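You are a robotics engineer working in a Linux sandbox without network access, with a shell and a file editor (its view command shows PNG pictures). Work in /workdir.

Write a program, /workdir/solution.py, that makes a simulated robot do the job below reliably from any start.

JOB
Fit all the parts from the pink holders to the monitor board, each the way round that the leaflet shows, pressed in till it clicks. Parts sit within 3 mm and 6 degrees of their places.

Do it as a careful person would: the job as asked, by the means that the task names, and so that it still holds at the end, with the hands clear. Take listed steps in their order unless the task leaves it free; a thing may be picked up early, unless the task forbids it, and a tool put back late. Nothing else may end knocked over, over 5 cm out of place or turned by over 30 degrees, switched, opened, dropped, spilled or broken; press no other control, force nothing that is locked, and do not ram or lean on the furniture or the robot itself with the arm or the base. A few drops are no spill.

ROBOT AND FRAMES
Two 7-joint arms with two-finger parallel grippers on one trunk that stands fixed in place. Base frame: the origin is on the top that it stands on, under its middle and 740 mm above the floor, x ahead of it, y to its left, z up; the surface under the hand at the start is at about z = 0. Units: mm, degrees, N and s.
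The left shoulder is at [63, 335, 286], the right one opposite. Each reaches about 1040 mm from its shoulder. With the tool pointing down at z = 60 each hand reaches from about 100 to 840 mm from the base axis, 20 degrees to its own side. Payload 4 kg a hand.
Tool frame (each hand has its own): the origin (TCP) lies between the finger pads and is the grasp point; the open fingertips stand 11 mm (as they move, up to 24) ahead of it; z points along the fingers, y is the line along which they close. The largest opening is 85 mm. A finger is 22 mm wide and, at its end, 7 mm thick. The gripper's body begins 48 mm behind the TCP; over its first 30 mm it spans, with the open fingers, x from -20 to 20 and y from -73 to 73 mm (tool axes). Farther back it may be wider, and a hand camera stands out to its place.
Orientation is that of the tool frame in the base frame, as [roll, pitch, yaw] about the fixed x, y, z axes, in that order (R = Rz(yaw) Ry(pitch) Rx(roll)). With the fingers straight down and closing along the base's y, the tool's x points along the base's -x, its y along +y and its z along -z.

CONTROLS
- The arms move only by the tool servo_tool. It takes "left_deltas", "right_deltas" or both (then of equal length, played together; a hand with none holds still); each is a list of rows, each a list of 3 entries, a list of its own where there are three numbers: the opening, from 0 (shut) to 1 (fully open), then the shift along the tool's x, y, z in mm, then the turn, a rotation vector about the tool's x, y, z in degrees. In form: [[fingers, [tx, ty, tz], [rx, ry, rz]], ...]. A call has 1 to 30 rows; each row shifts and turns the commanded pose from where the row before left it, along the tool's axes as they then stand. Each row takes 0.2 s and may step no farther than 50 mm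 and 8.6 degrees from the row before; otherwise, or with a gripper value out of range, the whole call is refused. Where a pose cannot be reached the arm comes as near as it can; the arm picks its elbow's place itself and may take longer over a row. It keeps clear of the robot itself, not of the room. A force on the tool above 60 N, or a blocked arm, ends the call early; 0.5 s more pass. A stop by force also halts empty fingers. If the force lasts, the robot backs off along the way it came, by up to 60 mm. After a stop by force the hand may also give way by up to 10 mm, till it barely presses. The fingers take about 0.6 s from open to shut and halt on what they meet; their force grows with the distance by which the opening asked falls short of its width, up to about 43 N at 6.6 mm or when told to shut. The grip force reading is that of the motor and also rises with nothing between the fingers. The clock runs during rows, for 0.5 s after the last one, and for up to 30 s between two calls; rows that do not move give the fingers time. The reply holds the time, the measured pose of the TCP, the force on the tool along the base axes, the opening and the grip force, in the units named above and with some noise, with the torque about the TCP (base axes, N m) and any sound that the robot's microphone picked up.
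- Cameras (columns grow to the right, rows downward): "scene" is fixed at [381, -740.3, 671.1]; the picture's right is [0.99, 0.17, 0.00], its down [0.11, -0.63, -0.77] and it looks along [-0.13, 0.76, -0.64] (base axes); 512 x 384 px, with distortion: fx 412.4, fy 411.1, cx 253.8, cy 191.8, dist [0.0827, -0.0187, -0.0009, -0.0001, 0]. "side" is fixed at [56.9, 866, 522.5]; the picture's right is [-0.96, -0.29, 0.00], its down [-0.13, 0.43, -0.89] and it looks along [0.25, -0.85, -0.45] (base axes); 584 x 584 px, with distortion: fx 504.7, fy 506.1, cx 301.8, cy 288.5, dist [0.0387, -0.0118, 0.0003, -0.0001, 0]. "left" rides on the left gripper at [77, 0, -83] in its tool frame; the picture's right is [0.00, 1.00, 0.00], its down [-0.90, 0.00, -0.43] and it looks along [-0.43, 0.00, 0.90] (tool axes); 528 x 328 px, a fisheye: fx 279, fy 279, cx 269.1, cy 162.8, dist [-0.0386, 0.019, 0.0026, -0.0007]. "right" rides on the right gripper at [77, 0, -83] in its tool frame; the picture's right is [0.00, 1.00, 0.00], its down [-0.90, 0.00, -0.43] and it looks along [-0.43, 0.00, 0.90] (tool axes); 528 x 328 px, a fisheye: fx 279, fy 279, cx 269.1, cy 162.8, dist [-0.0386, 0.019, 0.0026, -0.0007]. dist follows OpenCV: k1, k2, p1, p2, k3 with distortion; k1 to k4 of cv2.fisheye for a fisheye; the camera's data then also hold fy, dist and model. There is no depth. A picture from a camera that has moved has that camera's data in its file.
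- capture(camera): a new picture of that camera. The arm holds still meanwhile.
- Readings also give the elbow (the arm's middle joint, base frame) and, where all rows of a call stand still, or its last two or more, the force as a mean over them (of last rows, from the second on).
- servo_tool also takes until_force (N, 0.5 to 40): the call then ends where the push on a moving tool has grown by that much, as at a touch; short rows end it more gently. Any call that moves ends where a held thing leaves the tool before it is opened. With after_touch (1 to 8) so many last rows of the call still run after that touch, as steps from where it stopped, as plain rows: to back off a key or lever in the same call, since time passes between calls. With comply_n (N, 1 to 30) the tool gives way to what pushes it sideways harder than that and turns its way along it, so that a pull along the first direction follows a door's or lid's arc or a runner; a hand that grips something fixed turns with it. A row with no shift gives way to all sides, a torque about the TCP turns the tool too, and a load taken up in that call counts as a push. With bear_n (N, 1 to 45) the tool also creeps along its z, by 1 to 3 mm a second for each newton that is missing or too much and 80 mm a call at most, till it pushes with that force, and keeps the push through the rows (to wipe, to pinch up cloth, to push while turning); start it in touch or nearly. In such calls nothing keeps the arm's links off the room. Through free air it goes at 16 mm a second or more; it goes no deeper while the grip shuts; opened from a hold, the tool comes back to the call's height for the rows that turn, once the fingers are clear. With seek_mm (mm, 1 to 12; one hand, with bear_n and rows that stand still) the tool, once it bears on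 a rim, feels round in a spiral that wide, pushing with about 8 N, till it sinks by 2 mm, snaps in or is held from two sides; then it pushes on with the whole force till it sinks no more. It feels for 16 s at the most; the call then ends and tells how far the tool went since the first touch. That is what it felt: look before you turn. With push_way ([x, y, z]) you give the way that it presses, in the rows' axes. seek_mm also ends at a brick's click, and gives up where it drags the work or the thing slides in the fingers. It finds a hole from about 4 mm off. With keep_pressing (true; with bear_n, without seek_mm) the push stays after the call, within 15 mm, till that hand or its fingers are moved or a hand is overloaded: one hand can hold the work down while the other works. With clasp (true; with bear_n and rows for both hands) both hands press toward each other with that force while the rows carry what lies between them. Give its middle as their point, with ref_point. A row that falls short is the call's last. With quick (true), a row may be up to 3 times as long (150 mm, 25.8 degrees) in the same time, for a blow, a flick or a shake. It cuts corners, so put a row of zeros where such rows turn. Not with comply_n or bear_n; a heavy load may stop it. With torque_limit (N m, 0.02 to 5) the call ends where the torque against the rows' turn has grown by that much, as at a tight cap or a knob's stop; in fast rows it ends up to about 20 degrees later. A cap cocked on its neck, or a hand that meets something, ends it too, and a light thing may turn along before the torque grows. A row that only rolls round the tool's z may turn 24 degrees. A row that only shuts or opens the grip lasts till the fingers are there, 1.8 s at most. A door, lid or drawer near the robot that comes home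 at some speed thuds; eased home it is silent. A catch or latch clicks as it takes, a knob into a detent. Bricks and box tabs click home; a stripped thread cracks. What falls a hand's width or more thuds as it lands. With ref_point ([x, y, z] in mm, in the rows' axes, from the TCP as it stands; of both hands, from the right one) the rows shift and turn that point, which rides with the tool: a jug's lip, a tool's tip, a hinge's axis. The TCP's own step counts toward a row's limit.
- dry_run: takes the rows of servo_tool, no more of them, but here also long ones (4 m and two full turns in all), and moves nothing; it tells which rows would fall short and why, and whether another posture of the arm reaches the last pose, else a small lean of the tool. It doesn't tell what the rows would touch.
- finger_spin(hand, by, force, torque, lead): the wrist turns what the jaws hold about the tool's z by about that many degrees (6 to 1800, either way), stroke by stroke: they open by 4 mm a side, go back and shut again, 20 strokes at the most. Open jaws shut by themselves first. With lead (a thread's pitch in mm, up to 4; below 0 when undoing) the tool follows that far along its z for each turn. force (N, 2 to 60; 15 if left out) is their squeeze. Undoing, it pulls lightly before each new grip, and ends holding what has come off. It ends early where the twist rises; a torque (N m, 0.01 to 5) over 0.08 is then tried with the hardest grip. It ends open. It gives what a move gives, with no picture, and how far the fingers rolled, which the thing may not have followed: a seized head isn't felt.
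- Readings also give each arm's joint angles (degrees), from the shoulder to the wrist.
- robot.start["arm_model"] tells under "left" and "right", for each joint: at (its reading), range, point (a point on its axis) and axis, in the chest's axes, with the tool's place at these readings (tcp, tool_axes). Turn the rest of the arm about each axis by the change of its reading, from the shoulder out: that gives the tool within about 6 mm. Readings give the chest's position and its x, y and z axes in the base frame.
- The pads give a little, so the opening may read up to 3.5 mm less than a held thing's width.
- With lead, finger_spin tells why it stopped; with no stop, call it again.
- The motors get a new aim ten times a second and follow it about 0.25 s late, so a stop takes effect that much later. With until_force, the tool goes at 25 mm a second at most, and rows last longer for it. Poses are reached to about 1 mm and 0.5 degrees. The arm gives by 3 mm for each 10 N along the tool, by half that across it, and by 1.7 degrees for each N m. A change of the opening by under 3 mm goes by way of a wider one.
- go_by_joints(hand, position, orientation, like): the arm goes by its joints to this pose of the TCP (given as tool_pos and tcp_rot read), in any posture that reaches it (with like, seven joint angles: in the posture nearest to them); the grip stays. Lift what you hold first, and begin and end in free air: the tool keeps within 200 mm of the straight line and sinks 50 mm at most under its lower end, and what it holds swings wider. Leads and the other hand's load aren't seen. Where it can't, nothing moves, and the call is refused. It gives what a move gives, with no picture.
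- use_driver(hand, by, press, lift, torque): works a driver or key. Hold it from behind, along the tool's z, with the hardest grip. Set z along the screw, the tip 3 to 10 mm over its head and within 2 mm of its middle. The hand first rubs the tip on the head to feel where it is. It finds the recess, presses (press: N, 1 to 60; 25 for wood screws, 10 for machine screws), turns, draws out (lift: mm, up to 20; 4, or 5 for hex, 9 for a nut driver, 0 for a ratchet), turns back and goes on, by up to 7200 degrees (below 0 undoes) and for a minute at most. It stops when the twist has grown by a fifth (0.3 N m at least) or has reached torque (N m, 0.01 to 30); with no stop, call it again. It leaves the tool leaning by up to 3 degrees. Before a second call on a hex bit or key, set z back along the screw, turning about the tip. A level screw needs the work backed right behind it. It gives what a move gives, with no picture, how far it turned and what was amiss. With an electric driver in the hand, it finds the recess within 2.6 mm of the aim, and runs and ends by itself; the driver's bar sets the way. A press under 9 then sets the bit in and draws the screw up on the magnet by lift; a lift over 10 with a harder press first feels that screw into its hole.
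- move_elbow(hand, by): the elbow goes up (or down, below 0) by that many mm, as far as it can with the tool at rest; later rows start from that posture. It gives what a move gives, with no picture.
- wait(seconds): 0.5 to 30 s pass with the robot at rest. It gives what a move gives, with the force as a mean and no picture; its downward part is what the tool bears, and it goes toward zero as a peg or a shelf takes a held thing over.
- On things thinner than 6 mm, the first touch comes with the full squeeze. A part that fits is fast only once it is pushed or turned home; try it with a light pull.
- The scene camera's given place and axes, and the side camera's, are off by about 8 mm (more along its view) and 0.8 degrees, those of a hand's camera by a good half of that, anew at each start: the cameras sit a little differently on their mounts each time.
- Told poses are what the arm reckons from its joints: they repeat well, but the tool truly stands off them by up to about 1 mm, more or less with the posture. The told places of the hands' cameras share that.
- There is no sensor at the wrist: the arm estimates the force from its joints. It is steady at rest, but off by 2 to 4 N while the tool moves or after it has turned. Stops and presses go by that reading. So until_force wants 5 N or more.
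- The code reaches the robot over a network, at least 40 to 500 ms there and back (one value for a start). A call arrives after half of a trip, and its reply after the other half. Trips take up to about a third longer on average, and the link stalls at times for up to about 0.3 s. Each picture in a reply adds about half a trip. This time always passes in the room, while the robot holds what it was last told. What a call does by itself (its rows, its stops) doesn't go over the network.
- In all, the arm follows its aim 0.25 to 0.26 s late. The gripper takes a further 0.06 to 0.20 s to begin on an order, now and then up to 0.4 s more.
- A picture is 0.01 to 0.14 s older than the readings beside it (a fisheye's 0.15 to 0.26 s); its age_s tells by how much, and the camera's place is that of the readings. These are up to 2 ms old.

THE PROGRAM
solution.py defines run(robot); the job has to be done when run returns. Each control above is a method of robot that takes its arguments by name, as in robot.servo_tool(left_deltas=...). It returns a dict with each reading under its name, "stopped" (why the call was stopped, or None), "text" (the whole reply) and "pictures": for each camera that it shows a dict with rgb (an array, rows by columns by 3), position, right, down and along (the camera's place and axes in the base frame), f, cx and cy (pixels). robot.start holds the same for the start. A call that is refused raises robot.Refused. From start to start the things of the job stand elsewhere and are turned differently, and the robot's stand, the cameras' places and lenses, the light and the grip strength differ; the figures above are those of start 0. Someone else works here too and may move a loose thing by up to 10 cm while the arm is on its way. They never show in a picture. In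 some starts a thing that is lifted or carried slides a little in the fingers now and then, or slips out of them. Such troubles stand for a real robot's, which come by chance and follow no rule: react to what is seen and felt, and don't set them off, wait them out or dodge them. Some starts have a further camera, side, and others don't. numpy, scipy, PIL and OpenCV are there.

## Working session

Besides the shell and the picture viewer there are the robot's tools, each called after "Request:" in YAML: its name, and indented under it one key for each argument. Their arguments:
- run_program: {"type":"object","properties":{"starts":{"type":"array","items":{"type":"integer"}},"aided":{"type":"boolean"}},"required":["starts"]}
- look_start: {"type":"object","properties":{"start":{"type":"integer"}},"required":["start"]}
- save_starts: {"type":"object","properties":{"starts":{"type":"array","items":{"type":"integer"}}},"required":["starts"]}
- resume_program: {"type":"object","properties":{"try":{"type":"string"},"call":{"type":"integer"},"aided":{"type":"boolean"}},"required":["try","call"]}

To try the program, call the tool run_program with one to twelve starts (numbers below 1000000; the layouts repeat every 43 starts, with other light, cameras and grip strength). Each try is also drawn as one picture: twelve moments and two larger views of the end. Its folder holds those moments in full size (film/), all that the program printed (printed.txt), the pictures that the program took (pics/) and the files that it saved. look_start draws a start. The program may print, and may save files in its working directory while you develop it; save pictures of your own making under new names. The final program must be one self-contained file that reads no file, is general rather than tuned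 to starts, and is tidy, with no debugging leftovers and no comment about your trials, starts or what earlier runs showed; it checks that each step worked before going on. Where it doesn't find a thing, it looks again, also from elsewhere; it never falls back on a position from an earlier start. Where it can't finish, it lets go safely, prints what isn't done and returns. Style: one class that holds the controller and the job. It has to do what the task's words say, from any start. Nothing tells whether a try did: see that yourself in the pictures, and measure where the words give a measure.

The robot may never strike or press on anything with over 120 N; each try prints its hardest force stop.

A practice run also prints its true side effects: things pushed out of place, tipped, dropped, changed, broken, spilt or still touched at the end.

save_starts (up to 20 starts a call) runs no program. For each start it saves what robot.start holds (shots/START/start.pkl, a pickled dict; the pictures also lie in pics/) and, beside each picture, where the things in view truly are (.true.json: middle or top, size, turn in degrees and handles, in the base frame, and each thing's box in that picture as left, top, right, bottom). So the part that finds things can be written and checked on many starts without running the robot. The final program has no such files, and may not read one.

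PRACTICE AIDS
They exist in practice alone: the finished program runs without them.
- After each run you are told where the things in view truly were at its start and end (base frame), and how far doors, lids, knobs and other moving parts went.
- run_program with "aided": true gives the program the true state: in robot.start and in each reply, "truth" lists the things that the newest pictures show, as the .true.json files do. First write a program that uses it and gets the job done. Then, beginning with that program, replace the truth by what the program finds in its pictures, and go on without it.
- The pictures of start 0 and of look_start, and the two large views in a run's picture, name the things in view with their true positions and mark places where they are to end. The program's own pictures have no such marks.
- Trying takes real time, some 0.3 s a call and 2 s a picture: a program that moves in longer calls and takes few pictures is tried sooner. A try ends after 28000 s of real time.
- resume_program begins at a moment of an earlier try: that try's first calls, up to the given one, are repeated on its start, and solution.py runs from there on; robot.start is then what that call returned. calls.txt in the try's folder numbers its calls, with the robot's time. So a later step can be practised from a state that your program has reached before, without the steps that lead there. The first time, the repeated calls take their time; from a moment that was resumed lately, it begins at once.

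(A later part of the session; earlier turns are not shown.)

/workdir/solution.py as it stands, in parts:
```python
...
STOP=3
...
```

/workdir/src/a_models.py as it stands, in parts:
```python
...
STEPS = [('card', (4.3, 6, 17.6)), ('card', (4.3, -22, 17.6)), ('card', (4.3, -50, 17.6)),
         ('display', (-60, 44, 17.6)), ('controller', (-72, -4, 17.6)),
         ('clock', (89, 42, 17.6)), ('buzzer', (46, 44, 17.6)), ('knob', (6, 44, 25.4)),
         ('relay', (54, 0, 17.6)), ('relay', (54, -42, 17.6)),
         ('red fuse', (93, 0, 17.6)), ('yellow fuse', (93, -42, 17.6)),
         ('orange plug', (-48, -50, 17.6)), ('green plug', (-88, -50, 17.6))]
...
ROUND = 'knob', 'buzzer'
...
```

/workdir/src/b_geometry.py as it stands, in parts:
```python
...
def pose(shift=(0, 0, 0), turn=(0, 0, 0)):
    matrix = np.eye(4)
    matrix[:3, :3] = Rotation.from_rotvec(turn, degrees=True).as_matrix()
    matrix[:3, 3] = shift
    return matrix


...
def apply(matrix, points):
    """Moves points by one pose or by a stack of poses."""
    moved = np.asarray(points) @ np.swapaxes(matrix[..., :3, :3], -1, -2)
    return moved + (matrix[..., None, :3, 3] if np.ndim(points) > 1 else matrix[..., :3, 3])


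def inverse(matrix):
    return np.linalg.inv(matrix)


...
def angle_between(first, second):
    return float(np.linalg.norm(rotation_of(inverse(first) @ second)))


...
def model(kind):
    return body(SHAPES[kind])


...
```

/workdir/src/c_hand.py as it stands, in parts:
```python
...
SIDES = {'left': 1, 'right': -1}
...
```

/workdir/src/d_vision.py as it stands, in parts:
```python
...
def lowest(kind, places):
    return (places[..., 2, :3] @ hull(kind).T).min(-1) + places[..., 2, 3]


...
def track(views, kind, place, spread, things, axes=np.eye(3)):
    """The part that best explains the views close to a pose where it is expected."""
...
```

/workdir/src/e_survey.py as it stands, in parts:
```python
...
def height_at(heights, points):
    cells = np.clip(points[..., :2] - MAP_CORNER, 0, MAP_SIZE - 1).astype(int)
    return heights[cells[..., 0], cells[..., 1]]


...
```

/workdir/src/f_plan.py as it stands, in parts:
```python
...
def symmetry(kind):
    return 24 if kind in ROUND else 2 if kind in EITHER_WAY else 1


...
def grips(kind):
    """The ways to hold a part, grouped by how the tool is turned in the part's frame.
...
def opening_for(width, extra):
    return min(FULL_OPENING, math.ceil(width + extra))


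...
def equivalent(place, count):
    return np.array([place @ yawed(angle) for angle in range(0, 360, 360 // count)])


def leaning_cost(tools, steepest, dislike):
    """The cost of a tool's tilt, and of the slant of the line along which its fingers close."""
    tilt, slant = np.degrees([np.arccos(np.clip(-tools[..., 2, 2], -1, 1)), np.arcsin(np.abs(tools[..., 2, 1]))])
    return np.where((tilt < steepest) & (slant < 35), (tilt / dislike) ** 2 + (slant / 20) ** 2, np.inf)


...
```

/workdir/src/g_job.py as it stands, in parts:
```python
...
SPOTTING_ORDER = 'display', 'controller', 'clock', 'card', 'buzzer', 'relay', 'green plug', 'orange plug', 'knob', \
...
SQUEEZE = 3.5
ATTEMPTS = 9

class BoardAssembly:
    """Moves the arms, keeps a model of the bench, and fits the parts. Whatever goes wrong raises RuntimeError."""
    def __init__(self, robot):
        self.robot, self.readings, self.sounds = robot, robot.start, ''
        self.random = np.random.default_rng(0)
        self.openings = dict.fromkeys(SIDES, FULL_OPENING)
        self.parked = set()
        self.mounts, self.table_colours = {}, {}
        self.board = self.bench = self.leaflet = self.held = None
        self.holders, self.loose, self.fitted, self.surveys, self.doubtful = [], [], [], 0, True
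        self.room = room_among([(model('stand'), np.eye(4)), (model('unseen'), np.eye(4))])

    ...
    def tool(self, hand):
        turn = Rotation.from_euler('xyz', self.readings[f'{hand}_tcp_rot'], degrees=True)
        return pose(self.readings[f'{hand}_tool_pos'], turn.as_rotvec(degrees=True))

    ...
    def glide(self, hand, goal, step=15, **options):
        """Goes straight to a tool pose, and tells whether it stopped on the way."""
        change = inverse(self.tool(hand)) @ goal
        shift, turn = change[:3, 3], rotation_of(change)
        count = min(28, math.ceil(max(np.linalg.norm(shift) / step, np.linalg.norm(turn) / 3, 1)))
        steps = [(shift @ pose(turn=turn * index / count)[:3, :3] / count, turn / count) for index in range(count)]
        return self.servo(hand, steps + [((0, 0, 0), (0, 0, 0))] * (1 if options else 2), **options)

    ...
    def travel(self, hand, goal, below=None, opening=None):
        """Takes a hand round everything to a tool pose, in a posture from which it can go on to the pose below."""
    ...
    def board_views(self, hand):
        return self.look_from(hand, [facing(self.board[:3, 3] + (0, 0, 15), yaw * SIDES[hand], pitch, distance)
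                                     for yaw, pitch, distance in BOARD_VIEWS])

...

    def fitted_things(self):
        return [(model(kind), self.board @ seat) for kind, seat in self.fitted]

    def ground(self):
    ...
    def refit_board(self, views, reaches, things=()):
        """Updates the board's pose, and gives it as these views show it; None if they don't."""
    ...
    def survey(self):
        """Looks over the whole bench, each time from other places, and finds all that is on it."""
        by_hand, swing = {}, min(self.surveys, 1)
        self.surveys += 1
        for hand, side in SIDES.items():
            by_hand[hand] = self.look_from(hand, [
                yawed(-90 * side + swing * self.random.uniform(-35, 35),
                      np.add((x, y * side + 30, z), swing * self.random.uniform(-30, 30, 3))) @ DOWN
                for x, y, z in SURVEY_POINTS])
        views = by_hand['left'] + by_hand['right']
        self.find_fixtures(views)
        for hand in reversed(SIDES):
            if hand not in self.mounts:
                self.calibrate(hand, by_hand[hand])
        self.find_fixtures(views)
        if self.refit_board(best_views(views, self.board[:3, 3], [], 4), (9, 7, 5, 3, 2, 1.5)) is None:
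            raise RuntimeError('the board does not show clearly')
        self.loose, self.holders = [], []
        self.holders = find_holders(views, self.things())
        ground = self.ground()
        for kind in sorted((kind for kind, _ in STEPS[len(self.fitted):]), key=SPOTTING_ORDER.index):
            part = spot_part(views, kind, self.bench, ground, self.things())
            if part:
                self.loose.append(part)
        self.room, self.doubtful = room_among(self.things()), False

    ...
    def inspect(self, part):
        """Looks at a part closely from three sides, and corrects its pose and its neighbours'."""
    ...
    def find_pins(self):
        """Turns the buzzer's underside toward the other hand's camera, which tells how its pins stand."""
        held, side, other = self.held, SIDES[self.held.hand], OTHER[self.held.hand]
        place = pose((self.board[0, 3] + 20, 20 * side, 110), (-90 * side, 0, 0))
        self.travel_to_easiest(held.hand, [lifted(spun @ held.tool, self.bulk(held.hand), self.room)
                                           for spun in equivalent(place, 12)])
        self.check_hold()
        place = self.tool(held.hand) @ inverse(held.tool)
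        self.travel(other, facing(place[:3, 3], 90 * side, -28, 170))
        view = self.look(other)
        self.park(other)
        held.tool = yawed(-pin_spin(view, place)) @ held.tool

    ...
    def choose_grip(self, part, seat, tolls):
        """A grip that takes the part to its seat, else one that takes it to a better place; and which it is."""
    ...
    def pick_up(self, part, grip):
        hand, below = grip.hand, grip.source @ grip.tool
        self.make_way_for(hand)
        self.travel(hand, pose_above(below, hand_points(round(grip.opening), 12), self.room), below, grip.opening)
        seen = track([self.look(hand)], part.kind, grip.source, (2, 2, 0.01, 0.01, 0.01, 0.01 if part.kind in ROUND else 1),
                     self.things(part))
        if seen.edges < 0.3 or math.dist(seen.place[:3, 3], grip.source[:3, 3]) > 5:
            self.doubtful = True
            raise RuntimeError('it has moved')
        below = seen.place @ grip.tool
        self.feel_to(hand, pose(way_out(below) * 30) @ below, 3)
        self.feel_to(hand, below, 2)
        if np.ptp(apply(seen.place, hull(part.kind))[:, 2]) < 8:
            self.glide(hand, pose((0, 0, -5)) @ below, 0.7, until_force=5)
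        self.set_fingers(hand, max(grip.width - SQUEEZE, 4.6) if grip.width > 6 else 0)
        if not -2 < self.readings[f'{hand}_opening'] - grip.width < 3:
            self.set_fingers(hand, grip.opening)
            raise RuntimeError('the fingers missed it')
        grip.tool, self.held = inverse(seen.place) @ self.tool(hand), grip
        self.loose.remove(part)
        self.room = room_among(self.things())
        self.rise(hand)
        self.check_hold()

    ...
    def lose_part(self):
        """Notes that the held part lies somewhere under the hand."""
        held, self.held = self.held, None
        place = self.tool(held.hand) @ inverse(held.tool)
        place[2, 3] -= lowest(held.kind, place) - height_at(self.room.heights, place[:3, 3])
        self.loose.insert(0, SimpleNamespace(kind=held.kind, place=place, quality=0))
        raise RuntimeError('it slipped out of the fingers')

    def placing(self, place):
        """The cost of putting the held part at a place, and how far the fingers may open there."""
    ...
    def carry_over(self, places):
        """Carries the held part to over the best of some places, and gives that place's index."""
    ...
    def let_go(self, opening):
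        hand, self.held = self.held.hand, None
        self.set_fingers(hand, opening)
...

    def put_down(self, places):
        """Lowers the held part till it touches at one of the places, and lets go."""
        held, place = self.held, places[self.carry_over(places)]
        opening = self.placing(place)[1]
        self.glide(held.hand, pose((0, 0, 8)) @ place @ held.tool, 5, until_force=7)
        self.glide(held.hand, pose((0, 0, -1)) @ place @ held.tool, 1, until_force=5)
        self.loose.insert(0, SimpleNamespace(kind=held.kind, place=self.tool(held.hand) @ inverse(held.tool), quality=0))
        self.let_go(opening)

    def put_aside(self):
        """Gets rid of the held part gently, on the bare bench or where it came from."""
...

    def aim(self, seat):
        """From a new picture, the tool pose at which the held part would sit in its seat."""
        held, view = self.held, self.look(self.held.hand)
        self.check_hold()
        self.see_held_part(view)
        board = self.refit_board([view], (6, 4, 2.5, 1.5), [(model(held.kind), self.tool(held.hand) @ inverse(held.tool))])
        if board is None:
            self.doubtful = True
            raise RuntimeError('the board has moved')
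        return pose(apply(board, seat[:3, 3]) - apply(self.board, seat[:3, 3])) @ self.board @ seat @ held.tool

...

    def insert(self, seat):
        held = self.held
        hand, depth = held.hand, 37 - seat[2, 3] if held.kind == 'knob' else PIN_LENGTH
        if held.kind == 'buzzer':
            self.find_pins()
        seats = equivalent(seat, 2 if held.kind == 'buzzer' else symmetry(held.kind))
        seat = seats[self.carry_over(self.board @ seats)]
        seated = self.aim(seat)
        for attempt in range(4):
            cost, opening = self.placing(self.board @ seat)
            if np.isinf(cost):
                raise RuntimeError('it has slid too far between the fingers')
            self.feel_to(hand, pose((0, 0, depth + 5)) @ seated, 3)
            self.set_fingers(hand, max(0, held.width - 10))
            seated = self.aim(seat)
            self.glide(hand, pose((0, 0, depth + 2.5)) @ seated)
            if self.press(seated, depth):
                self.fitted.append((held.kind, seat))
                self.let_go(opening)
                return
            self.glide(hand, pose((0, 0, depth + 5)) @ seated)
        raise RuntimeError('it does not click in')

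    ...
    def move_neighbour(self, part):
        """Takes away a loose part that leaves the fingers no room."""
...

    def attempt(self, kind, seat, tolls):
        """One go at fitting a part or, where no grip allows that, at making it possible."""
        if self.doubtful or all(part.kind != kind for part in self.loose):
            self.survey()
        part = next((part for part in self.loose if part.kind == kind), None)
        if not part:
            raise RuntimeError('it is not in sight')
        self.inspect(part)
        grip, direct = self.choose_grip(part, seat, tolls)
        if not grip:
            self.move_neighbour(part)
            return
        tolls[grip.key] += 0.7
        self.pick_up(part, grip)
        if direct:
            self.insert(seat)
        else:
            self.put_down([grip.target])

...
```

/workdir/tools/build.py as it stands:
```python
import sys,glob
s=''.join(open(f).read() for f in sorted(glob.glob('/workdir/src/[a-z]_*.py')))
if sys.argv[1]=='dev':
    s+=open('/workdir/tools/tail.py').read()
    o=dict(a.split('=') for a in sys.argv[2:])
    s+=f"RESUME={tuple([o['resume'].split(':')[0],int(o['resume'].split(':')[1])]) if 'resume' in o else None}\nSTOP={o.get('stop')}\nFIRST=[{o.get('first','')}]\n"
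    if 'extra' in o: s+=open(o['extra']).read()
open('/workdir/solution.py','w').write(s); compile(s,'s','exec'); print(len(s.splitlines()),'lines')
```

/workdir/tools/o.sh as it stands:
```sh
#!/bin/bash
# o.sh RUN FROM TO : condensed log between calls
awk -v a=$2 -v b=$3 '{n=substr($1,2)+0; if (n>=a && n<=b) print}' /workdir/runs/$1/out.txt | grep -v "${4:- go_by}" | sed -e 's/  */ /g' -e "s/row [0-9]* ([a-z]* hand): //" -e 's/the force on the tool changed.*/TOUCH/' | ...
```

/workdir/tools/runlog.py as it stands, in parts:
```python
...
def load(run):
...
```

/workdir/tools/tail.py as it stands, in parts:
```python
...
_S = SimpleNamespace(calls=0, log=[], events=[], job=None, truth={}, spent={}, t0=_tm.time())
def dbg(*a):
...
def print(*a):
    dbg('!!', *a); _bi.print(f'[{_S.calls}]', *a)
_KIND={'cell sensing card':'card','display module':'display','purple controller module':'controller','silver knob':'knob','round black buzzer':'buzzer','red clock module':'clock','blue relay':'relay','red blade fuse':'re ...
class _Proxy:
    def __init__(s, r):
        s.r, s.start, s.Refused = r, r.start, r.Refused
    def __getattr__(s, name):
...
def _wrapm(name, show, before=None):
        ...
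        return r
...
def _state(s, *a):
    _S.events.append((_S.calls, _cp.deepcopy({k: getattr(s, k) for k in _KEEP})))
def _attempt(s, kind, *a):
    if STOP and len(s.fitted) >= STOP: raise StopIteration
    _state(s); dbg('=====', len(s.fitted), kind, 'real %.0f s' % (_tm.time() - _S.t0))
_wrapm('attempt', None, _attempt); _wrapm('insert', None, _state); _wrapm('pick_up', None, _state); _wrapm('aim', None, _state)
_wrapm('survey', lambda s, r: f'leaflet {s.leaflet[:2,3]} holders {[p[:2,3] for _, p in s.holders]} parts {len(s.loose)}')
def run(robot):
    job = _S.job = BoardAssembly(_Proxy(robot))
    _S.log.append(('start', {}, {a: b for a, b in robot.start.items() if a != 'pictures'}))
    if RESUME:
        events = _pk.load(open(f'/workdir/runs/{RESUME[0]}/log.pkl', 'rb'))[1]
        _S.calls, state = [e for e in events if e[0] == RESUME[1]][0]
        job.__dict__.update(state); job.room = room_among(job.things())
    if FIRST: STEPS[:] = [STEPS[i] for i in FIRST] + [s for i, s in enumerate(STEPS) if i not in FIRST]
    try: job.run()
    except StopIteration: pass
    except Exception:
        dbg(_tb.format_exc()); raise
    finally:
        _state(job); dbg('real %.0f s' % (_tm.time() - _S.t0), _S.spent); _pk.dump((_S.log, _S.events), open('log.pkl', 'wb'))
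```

```bash
cd /workdir && cat src/e_survey.py; tools/o.sh 019_start30 150 200 NOTHING; cat tools/runlog.py
```

```text
# ---------------------------------------------------------------- maps of the bench

MAP_CORNER, MAP_SIZE = np.array([-150, -750]), np.array([950, 1500])


def height_map(things):
    """The height of the highest thing over each square mm of the bench."""
    heights = np.zeros(MAP_SIZE, np.float32)
    for shape, place in things:
        for solid in shape.solids:
            corners = apply(place, list(itertools.product(*zip(*solid[1:3]))))[:, :2] - MAP_CORNER
            low, high = (np.clip(end, 0, MAP_SIZE).astype(int) for end in (corners.min(0), corners.max(0) + 1))
            area = heights[low[0]:high[0], low[1]:high[1]]
            cells = np.indices(area.shape).reshape(2, -1).T + low + MAP_CORNER + 0.5
            above = apply(inverse(place), np.c_[cells, np.full(len(cells), 2500)])
            depth = cast(body([solid]), above, np.broadcast_to(-place[2, :3], above.shape))[0]
            np.maximum(area, 2500 - depth.reshape(area.shape), out=area)
    return heights


def widened(heights, margin):
    return cv2.dilate(heights, cv2.getStructuringElement(cv2.MORPH_ELLIPSE, (2 * margin + 1,) * 2))


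def height_at(heights, points):
    cells = np.clip(points[..., :2] - MAP_CORNER, 0, MAP_SIZE - 1).astype(int)
    return heights[cells[..., 0], cells[..., 1]]


def clearance(heights, points):
    """How far a set of points, or each of several sets, keeps above a height map."""
    return (points[..., 2] - height_at(heights, points)).min(-1, initial=1e3)


def bench_grid(step, height=0):
    """Points all over the bench; the height is a number or a map."""
    grid = np.dstack(np.meshgrid(np.arange(-20, 740, step), np.arange(-520, 600, step), indexing='ij')).astype(float)
    return np.dstack([grid, height_at(height, grid) if np.ndim(height) else np.full(grid.shape[:2], height)])


def sharpness(view, points):
    """How many pixels of a view fall on a square mm of the bench at these points."""
    offsets = view.pose[:3, 3] - points
    return view.focal.prod() * offsets[..., 2] / np.linalg.norm(offsets, axis=-1) ** 3


def mosaic(views, grid, materials, things):
    """For each material, the share of the views that show it at each point of the grid."""
    total, weight = np.zeros((len(NAMES), *grid.shape[:2]), np.float32), np.full(grid.shape[:2], 0.05)
    for view in views:
        near = np.abs(grid - view.pose[:3, 3]).max(2) < 1.1 * view.pose[2, 3] + 50
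        area = np.ix_(near.any(1), near.any(0))
        if near.any():
            layers, seen = beliefs(view, grid[area], materials, things)
            detail = sharpness(view, grid[area]) * seen
            weight[area] += detail
            for index in {TABLE, *materials}:
                total[index][area] += detail * np.maximum(layers[index], 0)
    return total / weight


def best_views(views, point, things, count=3):
    """The views that show a point in most detail."""
    def shows(view):
        offset, pixel = point - view.pose[:3, 3], project(view, point)
        return (offset @ view.pose[:3, 2] > 0 and (pixel > 12).all() and (pixel < np.array(view.rgb.shape[1::-1]) - 12).all()
                and first_met(view, unit(offset)[None], things)[0][0] > np.linalg.norm(offset) - 20)
    return sorted(filter(shows, views), key=lambda view: -sharpness(view, point))[:count]


# ---------------------------------------------------------------- finding things

def match_slab(layer, step, inside, ring):
    """The pose, facing the robot, at which a rectangle best covers a layer and a ring round it does not.

    Both are given as (x from, x to, y from, y to). Also gives the difference in cover, at best 1.
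    """
    reach = int(math.hypot(max(np.abs(ring[:2])), max(np.abs(ring[2:]))) / step) + 1
    cells = np.dstack(np.meshgrid(*[np.arange(-reach, reach + 1) * step] * 2, indexing='ij'))
    best = -1, None
    for yaw in np.arange(-135, -44, 1.5):
        x, y = np.moveaxis(cells @ yawed(yaw)[:2, :2], 2, 0)
        core, whole = (np.clip(np.minimum.reduce([x - a, b - x, y - c, d - y]) / step + 0.5, 0, 1)
                       for a, b, c, d in (inside, ring))
        kernel = core / core.sum() - (whole - core) / (whole - core).sum()
        scores = cv2.filter2D(layer, -1, kernel, borderType=cv2.BORDER_CONSTANT)
        if scores.max() > best[0]:
            best = scores.max(), yawed(yaw, bench_grid(step).reshape(-1, 3)[scores.argmax()])
    return best[1], best[0]


def find_board(views):
    """The board's pose to a few mm, or None."""
    layer = mosaic(views, bench_grid(2.5, 15), {BOARD}, [(model('stand'), np.eye(4))])[BOARD]
    place, cover = match_slab(layer, 2.5, (-118, 118, -78, 78), (-138, 138, -98, 98))
    return place if cover > 0.3 else None


def find_holders(views, things):
    """The holders as (shape, pose) things; each is told from the other by its sockets."""
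    grid = bench_grid(2.5, 5)
    layer, found = mosaic(views, grid, {PINK}, things)[PINK], []
    for _ in range(2):
        place, cover = match_slab(layer, 2.5, (-76, 76, -128, 128), (-90, 90, -142, 142))
        if cover > 0.3:
            layer[(np.abs(apply(inverse(place), grid)[..., :2]) < (80, 132)).all(2)] = 0
            near = best_views(views, place[:3, 3], things)
            fits = [(model(kind), *fit_edges(near, model(kind), place, LEVEL, (4, 3, 2, 1.5), things, 3))
                    for kind in ('wide holder', 'short holder')]
            found.append(max(fits, key=lambda fit: fit[2])[:2])
    return found


def find_bench(bare):
    """Which points of the grid are on the bench, from the layer of where it shows."""
    labels = ndimage.label(ndimage.binary_opening(bare > 0.4, iterations=2))[0]
    return ndimage.grey_closing(ndimage.binary_fill_holes(labels == np.bincount(labels[labels > 0]).argmax()), 24)


def find_leaflet(views, bare, board):
    """The pose of the leaflet's sheet, from the patch beyond the board where it hides the bench; or None."""
    local = apply(inverse(board), bench_grid(2.5))
    layer = np.maximum(0, 1 - 2 * bare) * (local[..., 1] > 85) * (np.abs(local[..., 0]) < 440)
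    place, cover = match_slab(layer, 2.5, (-210, 210, 0, 25), (-235, 235, -25, 25))
    if cover < 0.3:
        return None
    return fit_edges(views, model('sheet'), place @ pose(turn=(LEAFLET_SLOPE, 0, 0)), LEVEL, (4, 3, 2), step=4)[0]


def calibrate(views, board):
    """Corrects the places of one hand camera's views so that all show the same board.

    Gives the correction, the board's pose, and how many views showed the board.
    """
    corners, mount = np.array([(x, y, 20) for x in (-80, 80) for y in (-55, 55)]), np.eye(4)
    for reaches in ((9, 7, 5, 3, 2, 1.5), (6, 4, 2, 1.5)):
        sightings = []
        for view in views:
            place, share = fit_edges([view], model('board'), board, (10, 10, 10, 1, 1, 3), reaches, step=2.5)
            if share > 0.38:
                weight = 200 / math.dist(view.pose[:3, 3], board[:3, 3])
                sightings.append((view.pose, apply(inverse(view.pose) @ place, corners), weight))

        def errors(x):
            wanted = apply(board @ yawed(x[8], (x[6], x[7], 0)), corners)
            return np.concatenate([x * np.r_[[0.05] * 3, [0.5] * 3, [0.02] * 3]] + [
                weight * (apply(eye @ pose(x[:3], x[3:6]), seen) - wanted).ravel() for eye, seen, weight in sightings])

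        x = least_squares(errors, np.zeros(9), loss='cauchy').x
        mount, board = mount @ pose(x[:3], x[3:6]), board @ yawed(x[8], (x[6], x[7], 0))
        for view in views:
            view.pose = view.pose @ pose(x[:3], x[3:6])
    return mount, board, len(sightings)


def fit_part(views, kind, near, ground, things):
    """The part of this kind near a point, on the ground's height map or leaning on the things round it."""
    radius = np.linalg.norm(model(kind).size) / 2 + 3
    around = height_at(ground, near + radius * np.linspace(0, 1, 12)[:, None, None] * sphere(100))
    levels, counts = np.unique(around.round(1), return_counts=True)
    floors = list(levels[np.argsort(-counts)[:3]])
    floors += [level - PIN_LENGTH for level in floors if level in SOCKET_TOPS]
    crowded = any(math.dist(place[:2, 3], near[:2]) < radius + shape.size.max() / 2 < 100 for shape, place in things)
    return search_pose(views, kind, near, floors, things, crowded or len(levels) > 1)


def likeness(views, kind, grid, bench, things):
    """How much each point of the grid looks like the middle of a blob in this kind's colours."""
    shape, points = model(kind), surface(kind, 1.2)
    shares = np.bincount(points.material, points.area, len(NAMES)) / points.area.sum()
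    layers, cells = mosaic(views, grid, set(shape.material), things) * bench, math.sqrt(shape.area) / 2.5
    score = np.zeros(grid.shape[:2])
    for index in set(shape.material):
        inner, outer = (cv2.GaussianBlur(layers[index], (0, 0), cells * width) for width in (0.3, 0.9))
        score += np.minimum(2 * (inner - outer), shares[index])
    return cv2.GaussianBlur(score, (0, 0), 0.3 * cells)


def spot_part(views, kind, bench, ground, things, tries=5):
    """Looks all over the views for a part that is not yet among the things; None where there is none."""
    size, floor = model(kind).size, cv2.blur(widened(ground, 8), (15, 15))
    grids = np.array([bench_grid(2.5, floor + rise) for rise in np.arange(min(size) / 2 + 2, size[2], 18)])
    score, best = np.array([likeness(views, kind, grid, bench, things) for grid in grids]), None
    for _ in range(tries):
        near, peak = grids.reshape(-1, 3)[score.argmax()], score.max()
        score[np.linalg.norm(grids[..., :2] - near[:2], axis=-1) < 10 + size.max() / 2] = 0
        chosen = best_views(views, near, things)
        if peak > 0.1 and chosen and (best is None or best.quality < 0.8):
            part = fit_part(chosen, kind, near, ground, things)
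            if part.quality > (best.quality if best else 0.5):
                best = part
    return best
[150] servo l {'bear_n': 14, 'push_way': [0.41, 0.0, 0.91]} t 351.6 [373.0, -38.4, 50.9] F [-3.1, 3.1, 13.8] op 19.2 23.8 [-2.49, 2.73, 11.65] HEARD snap 
[150] press True off [ 0.2 -0.5 -0.4] 7.8s
[151] servo l t 353.8 [373.0, -38.3, 50.9] F [-0.7, 0.3, 0.0] op 33.3 0.0 [-0.85, 0.25, 0.16] 
[152] servo l t 355.9 [372.4, -38.3, 85.2] F [-0.6, 1.0, -0.1] op 33.3 0.0 [-0.72, 1.17, 0.06] 
[152] ===== 2 yellow fuse real 127 s
[153] servo l t 358.4 [372.9, -37.8, 93.2] F [-0.3, 2.2, -0.6] op 33.3 0.1 [-0.56, 2.3, -0.23] 
[154] servo l t 360.6 [372.8, -37.8, 93.0] F [-0.3, 2.0, -0.2] op 85.1 0.0 [-0.42, 1.98, -0.15] 
[155] go_by l t 362.9 [341.5, -135.1, 93.0] F [-0.5, 2.0, 0.3] op 85.1 0.0 [53 44 -9 83 8 54 -6]
[158] go_by l t 365.7 [192.5, -178.2, 93.5] F [0.1, 2.2, 1.6] op 85.1 0.0 [ 68 42 -12 87 10 52 5]
[161] go_by l t 369.0 [291.8, -256.8, 92.0] F [-0.5, 2.3, 0.7] op 85.1 0.0 [68 55 -1 59 1 66 20]
[163] fit_part yellow fuse q 1.37 e 0.73 [ 291.4 -235.9 7. ] yaw -79.3 tilt 90 | err [ 0.4 0.1 -0. ] yaw 101.0 tilt 88 0.7s
[163] track clock q 1.04 e 0.77 [ 269.8 -326.9 8. ] yaw 169.8 tilt 30 | err [0.8 0.1 0. ] yaw 170.0 tilt 29 moved [-0.3 -0.4 -0.5] [-0.7 -0.5 0. ] 0.6s
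[163] choose_grip direct False left cost 2.7 w 18 lean 90.0 tilts 0 0 open 33.0 tip [-0. -1. 11.5] to [ 175.5 -302.5 2. ] 3.6s
[164] servo l t 377.2 [291.0, -256.8, 92.9] F [-0.6, 1.7, 1.8] op 32.6 0.0 [-0.45, 1.83, 1.74] 
[165] go_by l t 383.1 [293.6, -235.0, 90.4] F [-1.8, 1.7, 1.3] op 32.6 0.2 [ 68 52 1 66 -1 62 -78]
[167] track yellow fuse q 1.39 e 0.75 [ 291.4 -235.5 7. ] yaw 100.9 tilt 90 | err [ 0.4 0.5 -0. ] yaw 101.0 tilt 88 moved [ 0.3 -0. 0. ] [-0. 0.2 -0. ] 0.1s
[168] servo l {'until_force': 7} t 386.6 [293.3, -235.2, 60.0] F [0.1, -1.7, 0.5] op 32.6 0.0 
[169] servo l {'until_force': 7} t 388.6 [293.6, -235.4, 30.6] F [-0.5, 2.3, -0.5] op 32.6 0.0 
[170] servo l {'until_force': 5} t 391.0 [293.4, -235.5, 27.9] F [0.7, -0.4, 2.6] op 32.6 0.8 
[171] servo l t 392.9 [293.7, -236.4, 28.8] F [1.1, -1.7, 4.2] op 19.2 11.7 [1.05, -1.06, 4.37] 
[172] servo l t 395.6 [293.6, -235.4, 88.4] F [1.3, -1.0, -0.6] op 19.2 11.5 [1.25, -0.83, -0.48] 
[173] servo l t 396.7 [293.5, -236.3, 91.4] F [1.2, -0.7, -0.5] op 19.2 11.8 [1.21, -0.68, -0.74] 
[174] go_by l t 398.1 [187.3, -303.9, 91.7] F [0.5, -0.9, -0.3] op 19.2 11.4 [ 78 57 0 54 0 68 -79]
[175] servo l {'until_force': 7} t 401.3 [187.7, -304.2, 31.6] F [0.2, 0.5, 1.1] op 19.2 12.4 
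[176] servo l {'until_force': 5} t 403.8 [186.6, -304.1, 23.9] F [0.8, -0.3, 1.5] op 19.2 11.7 
[177] servo l t 405.6 [186.0, -303.3, 22.7] F [-0.8, -1.0, -0.1] op 32.6 0.1 [-0.29, -1.15, 0.49] 
[178] servo l t 408.3 [186.4, -302.9, 90.8] F [0.2, -0.8, -1.7] op 32.6 0.1 [0.31, -0.76, -1.82] 
[178] ===== 2 yellow fuse real 167 s
[179] servo l t 411.5 [186.4, -302.8, 90.4] F [0.5, -0.4, -1.6] op 85.1 0.1 [0.34, -0.64, -1.51] 
[180] go_by l t 412.4 [205.0, -302.8, 90.0] F [-1.0, -0.9, -0.8] op 85.1 0.0 [ 77 58 0 53 0 70 -78]
[183] go_by l t 415.8 [123.6, -207.8, 88.1] F [1.2, -0.4, -2.1] op 85.1 0.1 [ 78 44 -10 83 9 53 -91]
[186] go_by l t 421.4 [211.5, -267.9, 93.5] F [0.5, -0.7, -1.2] op 85.1 0.1 [ 79 54 8 60 -7 68 -20]
[187] go_by l t 425.3 [240.9, -331.9, 87.9] F [1.9, 0.0, -1.0] op 85.1 0.0 [74 65 -3 38 3 78 44]
[189] fit_part yellow fuse q 1.36 e 0.77 [ 182.6 -303.7 2. ] yaw 88.5 tilt 90 | err [ 0.6 0.3 -0. ] yaw 88.0 tilt 88 0.3s
[189] spot_part yellow fuse q 1.36 e 0.77 [ 182.6 -303.7 2. ] yaw 88.5 tilt 90 | err [ 0.6 0.3 -0. ] yaw 88.0 tilt 88 0.6s
[189] choose_grip direct True right cost 6.7 w 18 lean -37.5 tilts 53 38 open 33.0 tip [-0. -7.5 8.5] to [314.4 -38. 17.6] 0.7s
[190] go_by l t 431.5 [576.0, 243.3, 317.9] F [1.0, -0.2, -2.4] op 85.1 0.0 [48 34 44 71 2 79 81]
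[191] go_by l t 434.9 [181.1, 599.9, 319.9] F [0.5, -1.1, -1.6] op 85.1 0.1 [ 9 -8 68 107 8 76 102]
[192] servo r t 437.8 [180.0, -600.3, 319.9] F [0.1, 0.0, -0.5] op 33.3 0.1 [0.11, -0.31, -0.58] 
[193] go_by r t 445.7 [200.2, -304.6, 90.3] F [2.3, 1.6, -2.7] op 33.3 0.0 [-19 51 -31 118 12 70 155]
[195] track yellow fuse q 0.76 e 0.51 [ 181.2 -304.5 2. ] yaw -91.5 tilt 90 | err [-0.8 -0.5 -0. ] yaw 88.0 tilt 88 moved [ 0.7 0. -1.4] [-0. -0. -0.] 0.0s
[196] servo r {'until_force': 7} t 449.3 [200.5, -304.0, 54.4] F [0.0, -0.3, 0.5] op 33.3 0.1 
[197] servo r {'until_force': 7} t 451.5 [199.5, -304.9, 24.5] F [0.5, 1.1, -1.2] op 33.3 0.1 
[198] servo r {'until_force': 5} t 453.4 [199.1, -305.5, 23.1] F [0.1, 0.2, 0.9] op 33.3 0.3 TOUCH
[199] servo r t 455.3 [198.9, -305.4, 23.6] F [-0.3, -0.2, 3.1] op 19.2 11.7 [-0.3, 0.09, 2.39] 
[200] servo r t 457.9 [198.9, -304.9, 89.8] F [-1.6, -0.7, 1.4] op 19.2 11.6 [-1.84, -0.83, 1.6] 
import sys; sys.path.insert(0,'/workdir/tools')
from dev import *
def load(run):
    L,E=pickle.load(open(f'/workdir/runs/{run}/log.pkl','rb'))
    off=E[0][0] if len(L)-1!=E[-1][0] else 0
    off=E[-1][0]-(len(L)-1)
    return SimpleNamespace(L=L,E=E,off=off,at=lambda c:L[c-off])
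def state(R,c):
    return SimpleNamespace(**[e for e in R.E if e[0]<=c][-1][1])
def view_at(R,c):
    n,k,r=R.at(c); assert n=='capture',n
    h=k['camera']; l=R.at(c-1)[2]; S=SimpleNamespace(**R.E[-1][1])
    m=S.mounts[h]; v=mkview(r['pictures'][h],l,np.r_[m[:3,3],np.radians(rotation_of(m))],h,S.table_colours[h]); v.tool=toolpose(l,h); v.truth=r.get('truth') or []
    return v
def things(S):
    return [(model('stand'), np.eye(4)), (model('bench'), S.board), (model('leaflet'), S.leaflet),(model('board'), S.board), *S.holders]
def crop(view,X,half,size=300,text='',gain=1.):
    eye=view.pose[:3,3]; z=unit(X-eye); x=unit(np.cross(view.pose[:3,1],z)); y=np.cross(z,x); g=(np.arange(size)+.5)/size*2*half-half
    im=np.clip(sample(view.rgb,project(view,X+g[None,:,None]*x+g[:,None,None]*y),cv2.INTER_CUBIC)*gain,0,255).astype(np.uint8)
    cv2.putText(im,text,(3,13),0,.42,(255,255,0),1); return im
```

```bash
cd /workdir && cat > x/h.py <<'E'
from runlog import *
R=load('019_start30')
for c in range(R.off+1,R.off+len(R.L)):
    n,k,r=R.at(c)
    if isinstance(r,dict) and n=='capture':
        ts=[(t['name'],t['centre'],t['yaw']) for t in r.get('truth',[]) if 'holder' in t['name']]
        print(c,k,ts)
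E
tools/py x/h.py; grep -E "=====|!!|press|choose|real" runs/019_start30/out.txt | cut -c1-200; ls runs/019_start30
```

```text
80 {'camera': 'right'} [('pink parts holder', [363.0, 275.0, 8.0], -88.0)]
83 {'camera': 'right'} [('pink parts holder', [363.0, 275.0, 8.0], -88.0)]
86 {'camera': 'right'} [('pink parts holder', [363.0, 275.0, 8.0], -88.0)]
90 {'camera': 'right'} [('pink parts holder', [363.0, 275.0, 8.0], -88.0)]
99 {'camera': 'left'} [('pink parts holder', [346.0, -172.0, 8.0], -94.0)]
106 {'camera': 'right'} [('pink parts holder', [346.0, -172.0, 8.0], -94.0)]
110 {'camera': 'right'} [('pink parts holder', [346.0, -172.0, 8.0], -94.0)]
120 {'camera': 'right'} [('pink parts holder', [363.0, 275.0, 8.0], -88.0)]
123 {'camera': 'right'} [('pink parts holder', [363.0, 275.0, 8.0], -88.0)]
126 {'camera': 'right'} [('pink parts holder', [363.0, 275.0, 8.0], -88.0)]
132 {'camera': 'left'} [('pink parts holder', [363.0, 275.0, 8.0], -88.0)]
142 {'camera': 'left'} [('pink parts holder', [346.0, -172.0, 8.0], -94.0)]
146 {'camera': 'left'} [('pink parts holder', [346.0, -172.0, 8.0], -94.0)]
157 {'camera': 'left'} [('pink parts holder', [346.0, -172.0, 8.0], -94.0)]
160 {'camera': 'left'} [('pink parts holder', [346.0, -172.0, 8.0], -94.0)]
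163 {'camera': 'left'} [('pink parts holder', [346.0, -172.0, 8.0], -94.0)]
167 {'camera': 'left'} [('pink parts holder', [346.0, -172.0, 8.0], -94.0)]
182 {'camera': 'left'} []
185 {'camera': 'left'} [('pink parts holder', [347.0, -179.0, 8.0], -94.0)]
189 {'camera': 'left'} []
195 {'camera': 'right'} []
204 {'camera': 'right'} [('pink parts holder', [347.0, -179.0, 8.0], -94.0)]
208 {'camera': 'right'} [('pink parts holder', [347.0, -179.0, 8.0], -94.0)]
[74] ===== 0 buzzer real 1 s
[86]    choose_grip direct True right cost 1.2 w 22 lean 0.0 tilts 0 0 open 37.0 tip [0.9 0.  9. ] to [399.6   8.6  17.6] 0.7s
[113]    press True off [-0.   0.4  0.2] 5.3s
[115] ===== 1 red fuse real 74 s
[126]    choose_grip direct True left cost 6.2 w 18 lean -30.0 tilts 60 30 open 33.0 tip [-0.  -8.3  9.6] to [354.9 -38.4  17.6] 0.7s
[150]    press True off [ 0.2 -0.5 -0.4] 7.8s
[152] ===== 2 yellow fuse real 127 s
[163]    choose_grip direct False left cost 2.7 w 18 lean 90.0 tilts 0 0 open 33.0 tip [-0.  -1.  11.5] to [ 175.5 -302.5    2. ] 3.6s
[178] ===== 2 yellow fuse real 167 s
[189]    choose_grip direct True right cost 6.7 w 18 lean -37.5 tilts 53 38 open 33.0 tip [-0.  -7.5  8.5] to [314.4 -38.   17.6] 0.7s
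[212]    press True off [-0.   0.1  0.2] 8.4s
[214] real 223 s {'go_by_joints': [37, 77.3], 'wait': [23, 14.4], 'capture': [23, 20.1], 'servo_tool': [56, 88.9]}
calls.txt
film
film.png
log.pkl
out.txt
pics
printed.txt
solution.py
```

```bash
cd /workdir && grep -h HEARD runs/017_start0/out.txt runs/018_start30/out.txt | sed 's/.*HEARD/HEARD/' | cut -c1-40 | sort | uniq -c; python3 - <<'E'
import re
p='/workdir/src/g_job.py'; s=open(p).read()
def rep(a,b):
    global s
    assert s.count(a)==1,(a,s.count(a)); s=s.replace(a,b)
rep("ATTEMPTS = 9","ATTEMPTS = 12")
rep("self.holders, self.loose, self.fitted, self.surveys, self.doubtful = [], [], [], 0, True","self.holders, self.loose, self.fitted, self.surveys, self.doubtful = [], [], {}, 0, True")
rep("""    def fitted_things(self):
        return [(model(kind), self.board @ seat) for kind, seat in self.fitted]
""","""    def fitted_things(self, without=None):
        return [(model(STEPS[step][0]), self.board @ seat) for step, seat in self.fitted.items() if step != without]

    def unfitted(self):
        return [kind for step, (kind, _) in enumerate(STEPS) if step not in self.fitted]
""")
rep("for kind in sorted((kind for kind, _ in STEPS[len(self.fitted):]), key=SPOTTING_ORDER.index):","for kind in sorted(self.unfitted(), key=SPOTTING_ORDER.index):")
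rep("""            self.glide(hand, pose((0, 0, -5)) @ below, 0.7, until_force=5)
""","""            self.glide(hand, pose((0, 0, -5)) @ below, 0.7, until_force=5)
            if lowest(part.kind, seen.place) > 2.5:
                self.glide(hand, pose((0, 0, 1.2)) @ self.tool(hand))
""")
rep("""    def put_down(self, places):
        \"\"\"Lowers the held part till it touches at one of the places, and lets go.\"\"\"
        held, place = self.held, places[self.carry_over(places)]
        opening = self.placing(place)[1]
        self.glide(held.hand, pose((0, 0, 8)) @ place @ held.tool, 5, until_force=7)
        self.glide(held.hand, pose((0, 0, -1)) @ place @ held.tool, 1, until_force=5)
        self.loose.insert(0, SimpleNamespace(kind=held.kind, place=self.tool(held.hand) @ inverse(held.tool), quality=0))
        self.let_go(opening)
""","""    def held_place(self):
        return self.tool(self.held.hand) @ inverse(self.held.tool)

    def place_below(self):
        \"\"\"The pose that the held part would have if it were lowered straight onto what is under it.\"\"\"
        place = self.held_place()
        return pose((0, 0, height_at(self.room.heights, place[:3, 3]) - lowest(self.held.kind, place))) @ place

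    def lower(self, place):
        \"\"\"Lowers the held part till it touches at a place, and lets go.\"\"\"
        held, opening = self.held, self.placing(place)[1] or opening_for(self.held.width, 6)
        self.glide(held.hand, pose((0, 0, 8)) @ place @ held.tool, 5, until_force=7)
        self.glide(held.hand, pose((0, 0, -1)) @ place @ held.tool, 1, until_force=5)
        self.loose.insert(0, SimpleNamespace(kind=held.kind, place=self.held_place(), quality=0))
        self.let_go(opening)

    def put_down(self, places):
        self.lower(places[self.carry_over(places)])
""")
rep("""        held, self.held = self.held, None
        place = self.tool(held.hand) @ inverse(held.tool)
        place[2, 3] -= lowest(held.kind, place) - height_at(self.room.heights, place[:3, 3])
        self.loose.insert(0, SimpleNamespace(kind=held.kind, place=place, quality=0))
""","""        self.loose.insert(0, SimpleNamespace(kind=self.held.kind, place=self.place_below(), quality=0))
        self.held = None
""")
rep("""        place = self.tool(held.hand) @ inverse(held.tool)
        self.travel(other""","""        place = self.held_place()
        self.travel(other""")
rep("[(model(held.kind), self.tool(held.hand) @ inverse(held.tool))]","[(model(held.kind), self.held_place())]")
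rep("""    def insert(self, seat):
        held = self.held
""","""    def insert(self, step):
        held, seat = self.held, pose(STEPS[step][1])
""")
rep("""                self.fitted.append((held.kind, seat))
                self.let_go(opening)
                return
""","""                self.fitted[step], self.sounds = seat, ''
                self.let_go(opening)
                if 'pop' in self.sounds:
                    self.review()
                return
""")
i=s.index("    def attempt(self")
s=s[:i]+'''    def attempt(self, step, tolls):
        """One go at fitting a part or, where no grip allows that, at making it possible."""
        kind, seat = STEPS[step][0], pose(STEPS[step][1])
        if self.held:
            self.put_aside()
        if self.doubtful or all(part.kind != kind for part in self.loose):
            self.survey()
        parts = [part for part in self.loose if part.kind == kind]
        if not parts:
            raise RuntimeError('it is not in sight')
        part = min(parts, key=lambda part: math.dist(part.place[:3, 3], (self.board @ seat)[:3, 3]) > 10)
        self.inspect(part)
        if sits(part, self.board @ seat):
            self.loose.remove(part)
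            self.fitted[step] = seat
            return
        grip, direct = self.choose_grip(part, seat, tolls)
        if not grip:
            self.move_neighbour(part)
            return
        tolls[grip.key] += 0.7
        self.pick_up(part, grip)
        if direct:
            self.insert(step)
        else:
            self.put_down([grip.target])

    def review(self):
        """Looks at the fitted parts, and strikes out any that is not in its seat."""
        views = self.board_views(min(SIDES, key=lambda hand: hand in self.parked))
        if self.refit_board(views, (6, 4, 2.5, 1.5)) is None:
            self.survey()
            raise RuntimeError('the board has moved')
        for step, seat in list(self.fitted.items()):
            place, others = self.board @ seat, [(model('board'), self.board), *self.fitted_things(step)]
            seen = track(views, STEPS[step][0], place, (1, 1, 3, 3, 3, 3), others)
            if seen.edges < 0.25 or not sits(seen, place):
                del self.fitted[step]
                self.doubtful = True

    def succeeds(self, what, action, *arguments):
        """Tells whether an action ran to its end, and reports why if it did not."""
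        try:
            action(*arguments)
        except Exception as trouble:
            print(f'{what}: {trouble}')
            return False
        return True

    def fit(self, step):
        """Tries till a step's part is in its seat, and tells whether it is."""
        kind = STEPS[step][0]
        tolls = np.zeros((len(SIDES), len(grips(kind))))
        for _ in range(ATTEMPTS):
            if step not in self.fitted:
                self.succeeds(kind, self.attempt, step, tolls)
        return step in self.fitted

    def clear_hands(self):
        if self.held:
            self.succeeds('putting a part aside', self.put_aside)
        if self.held:
            self.succeeds('setting a part down', self.lower, self.place_below())
        for hand in SIDES:
            self.succeeds(f'parking the {hand} hand', self.park, hand)

    def run(self):
        for _ in range(3):
            if not all(self.fit(step) for step in range(len(STEPS))):
                break
            if self.succeeds('last look', self.review) and not self.unfitted():
                break
        self.clear_hands()
        print(f"Not fitted: {', '.join(self.unfitted())}." if self.unfitted() else 'All parts are fitted.')


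def run(robot):
    BoardAssembly(robot).run()
'''
open(p,'w').write(s)
p='/workdir/src/f_plan.py'; s=open(p).read()
rep('''def leaning_cost(''','''def sits(part, seat):
    """Whether a part is fully down in a seat, and the right way round."""
    askew = min(angle_between(part.place, place) for place in equivalent(seat, 90 if part.kind in ROUND else symmetry(part.kind)))
    return askew < 6 and math.dist(*(apply(place, model(part.kind).centre) for place in (part.place, seat))) < 2.2


def leaning_cost(''')
open(p,'w').write(s)
p='/workdir/tools/tail.py'; s=open(p).read()
rep("""    dbg('!!', *a); _bi.print(f'[{_S.calls}]', *a)
""","""    dbg('!!', *a); _bi.print(f'[{_S.calls}]', *a)
    import sys
    if sys.exc_info()[0] not in (None, RuntimeError): dbg('!! TRACE', _tb.format_exc())
class _Stop(BaseException): pass
""")
rep("""def _attempt(s, kind, *a):
    if STOP and len(s.fitted) >= STOP: raise StopIteration
    _state(s); dbg('=====', len(s.fitted), kind,""","""def _attempt(s, step, *a):
    if STOP and len(s.fitted) >= STOP: raise _Stop
    _state(s); dbg('=====', step, STEPS[step][0],""")
rep("except StopIteration: pass","except _Stop: pass")
rep("job.__dict__.update(state); ","job.__dict__.update(state); job.fitted = job.fitted if isinstance(job.fitted, dict) else dict(enumerate(b for a, b in job.fitted)); ")
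rep("_wrapm('survey',","_wrapm('review', None, lambda s: (_state(s), dbg('===== review')))\n_wrapm('survey',")
open(p,'w').write(s)
E
python3 tools/build.py dev && grep -n "STEPS" src/*.py | wc -l
```

```text
      5 HEARD snap  
      1 HEARD snap row 16 (right hand): the forc
      5 HEARD snap row 3 (left hand): it sank an
      3 HEARD snap row 3 (right hand): it sank a
1845 lines
8
```

Request:
run_program:
  starts: [0,11]
  aided: true

```text
start 0: the program ran to its end; ended at 1777 s after 776 calls; force stops 0; side effects: none; picture: runs/020_start0/film.png
truly, at the start (base frame, mm): cell sensing card middle [325.0, 327.0, 26.0], turned -90.0 degrees; cell sensing card middle [445.0, -203.0, 26.0], turned 94.0 degrees; cell sensing card middle [383.0, -207.0, 26.0], turned -86.0 degrees; purple controller module middle [369.0, 388.0, 9.0], turned 174.0 degrees; display module middle [543.0, 358.0, 10.0], turned 76.0 degrees; red clock module middle [481.0, -312.0, 8.0], turned 143.0 degrees; round black buzzer middle [179.0, 123.0, 11.0], turned 69.0 degrees; silver knob middle [356.0, -340.0, 9.0], turned 100.0 degrees; blue relay middle [185.0, 228.0, 17.0], turned 148.0 degrees; blue relay middle [285.0, -198.0, 22.0], turned -101.0 degrees; red blade fuse middle [68.0, 178.0, 2.0], turned -32.0 degrees; yellow blade fuse middle [475.0, 107.0, 2.0], turned 157.0 degrees; green terminal plug middle [482.0, -213.0, 17.0], turned -99.0 degrees; orange terminal plug middle [469.0, 154.0, 12.0], turned -16.0 degrees; pink parts holder middle [353.0, -169.0, 8.0], turned -86.0 degrees; pink parts holder middle [355.0, 287.0, 8.0], turned -90.0 degrees
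truly, at the end (base frame, mm): cell sensing card middle [303.0, 51.0, 36.0], turned -90.0 degrees; cell sensing card middle [331.0, 52.0, 36.0], turned -90.0 degrees; cell sensing card middle [359.0, 52.0, 36.0], turned -90.0 degrees; purple controller module middle [350.0, 127.0, 28.0], turned -90.0 degrees; display module middle [397.0, 115.0, 28.0], turned -90.0 degrees; red clock module middle [395.0, -34.0, 26.0], turned -90.0 degrees; round black buzzer middle [397.0, 10.0, 29.0], turned -90.0 degrees; silver knob middle [397.0, 49.0, 34.0], turned -68.0 degrees; blue relay middle [353.0, 2.0, 34.0], turned -89.0 degrees; blue relay middle [311.0, 2.0, 35.0], turned -89.0 degrees; red blade fuse middle [353.0, -38.0, 28.0], turned -90.0 degrees; yellow blade fuse middle [311.0, -38.0, 28.0], turned 90.0 degrees; green terminal plug middle [201.0, -32.0, 6.0], turned 120.0 degrees; orange terminal plug middle [304.0, 104.0, 29.0], turned -90.0 degrees; monitor main board middle [353.0, 55.0, 19.0], turned -90.0 degrees; pink parts holder middle [352.0, -169.0, 8.0], turned -86.0 degrees
[181] display: the fingers missed it
[193] display: it is not where it was
[363] buzzer: something is in the way
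[631] yellow fuse: it slipped out of the fingers
[748] green plug: it slipped out of the fingers
[776] green plug: the arm finds no way
[776] green plug: the arm finds no way
[776] green plug: the arm finds no way
[776] green plug: the arm finds no way
[776] green plug: the arm finds no way
[776] green plug: the arm finds no way
[776] green plug: the arm finds no way
[776] green plug: the arm finds no way
[776] green plug: the arm finds no way
[776] green plug: the arm finds no way
[776] parking the left hand: the arm finds no way
[776] Not fitted: green plug.

start 11: the program ran to its end; ended at 1882 s after 858 calls; force stops 0; side effects: none; picture: runs/020_start11/film.png
truly, at the start (base frame, mm): cell sensing card middle [275.0, 277.0, 26.0], turned -90.0 degrees; cell sensing card middle [395.0, -267.0, 26.0], turned 90.0 degrees; cell sensing card middle [333.0, -267.0, 26.0], turned -90.0 degrees; purple controller module middle [18.0, 173.0, 9.0], turned 20.0 degrees; display module middle [332.0, 367.0, 10.0], turned -156.0 degrees; red clock module middle [525.0, -315.0, 8.0], turned 151.0 degrees; round black buzzer middle [377.0, 305.0, 16.0], turned 145.0 degrees; silver knob middle [159.0, 116.0, 9.0], turned 37.0 degrees; blue relay middle [481.0, 310.0, 17.0], turned 58.0 degrees; blue relay middle [333.0, -135.0, 10.0], turned -159.0 degrees; red blade fuse middle [189.0, 336.0, 2.0], turned -22.0 degrees; yellow blade fuse middle [121.0, -223.0, 2.0], turned 170.0 degrees; green terminal plug middle [149.0, -4.0, 12.0], turned -98.0 degrees; orange terminal plug middle [186.0, 31.0, 12.0], turned -60.0 degrees; monitor board leaflet middle [565.0, 24.0, 133.0], turned -90.0 degrees; monitor main board middle [305.0,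 5.0, 19.0], turned -90.0 degrees
truly, at the end (base frame, mm): cell sensing card middle [285.0, 4.0, 36.0], turned -89.0 degrees; cell sensing card middle [313.0, 5.0, 36.0], turned -89.0 degrees; cell sensing card middle [257.0, 4.0, 36.0], turned -89.0 degrees; purple controller module middle [301.0, 80.0, 27.0], turned -89.0 degrees; display module middle [350.0, 69.0, 29.0], turned -89.0 degrees; red clock module middle [351.0, -80.0, 26.0], turned -89.0 degrees; round black buzzer middle [352.0, -37.0, 29.0], turned 91.0 degrees; silver knob middle [351.0, 3.0, 34.0], turned -163.0 degrees; blue relay middle [266.0, -46.0, 34.0], turned -90.0 degrees; blue relay middle [308.0, -45.0, 34.0], turned -89.0 degrees; red blade fuse middle [309.0, -84.0, 28.0], turned -89.0 degrees; yellow blade fuse middle [267.0, -86.0, 28.0], turned 91.0 degrees; green terminal plug middle [255.0, 96.0, 29.0], turned -88.0 degrees; orange terminal plug middle [256.0, 55.0, 28.0], turned -89.0 degrees; yellow banana plug middle [165.0, -517.0, 7.0], turned -90.0 degrees; blue banana plug middle [245.0, -510.0, 7.0], turned -90.0 degrees
[329] buzzer: it does not click in
[355] buzzer: it slipped out of the fingers
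[374] buzzer: it slipped out of the fingers
[491] relay: it slipped out of the fingers
[858] Not fitted: display.
```

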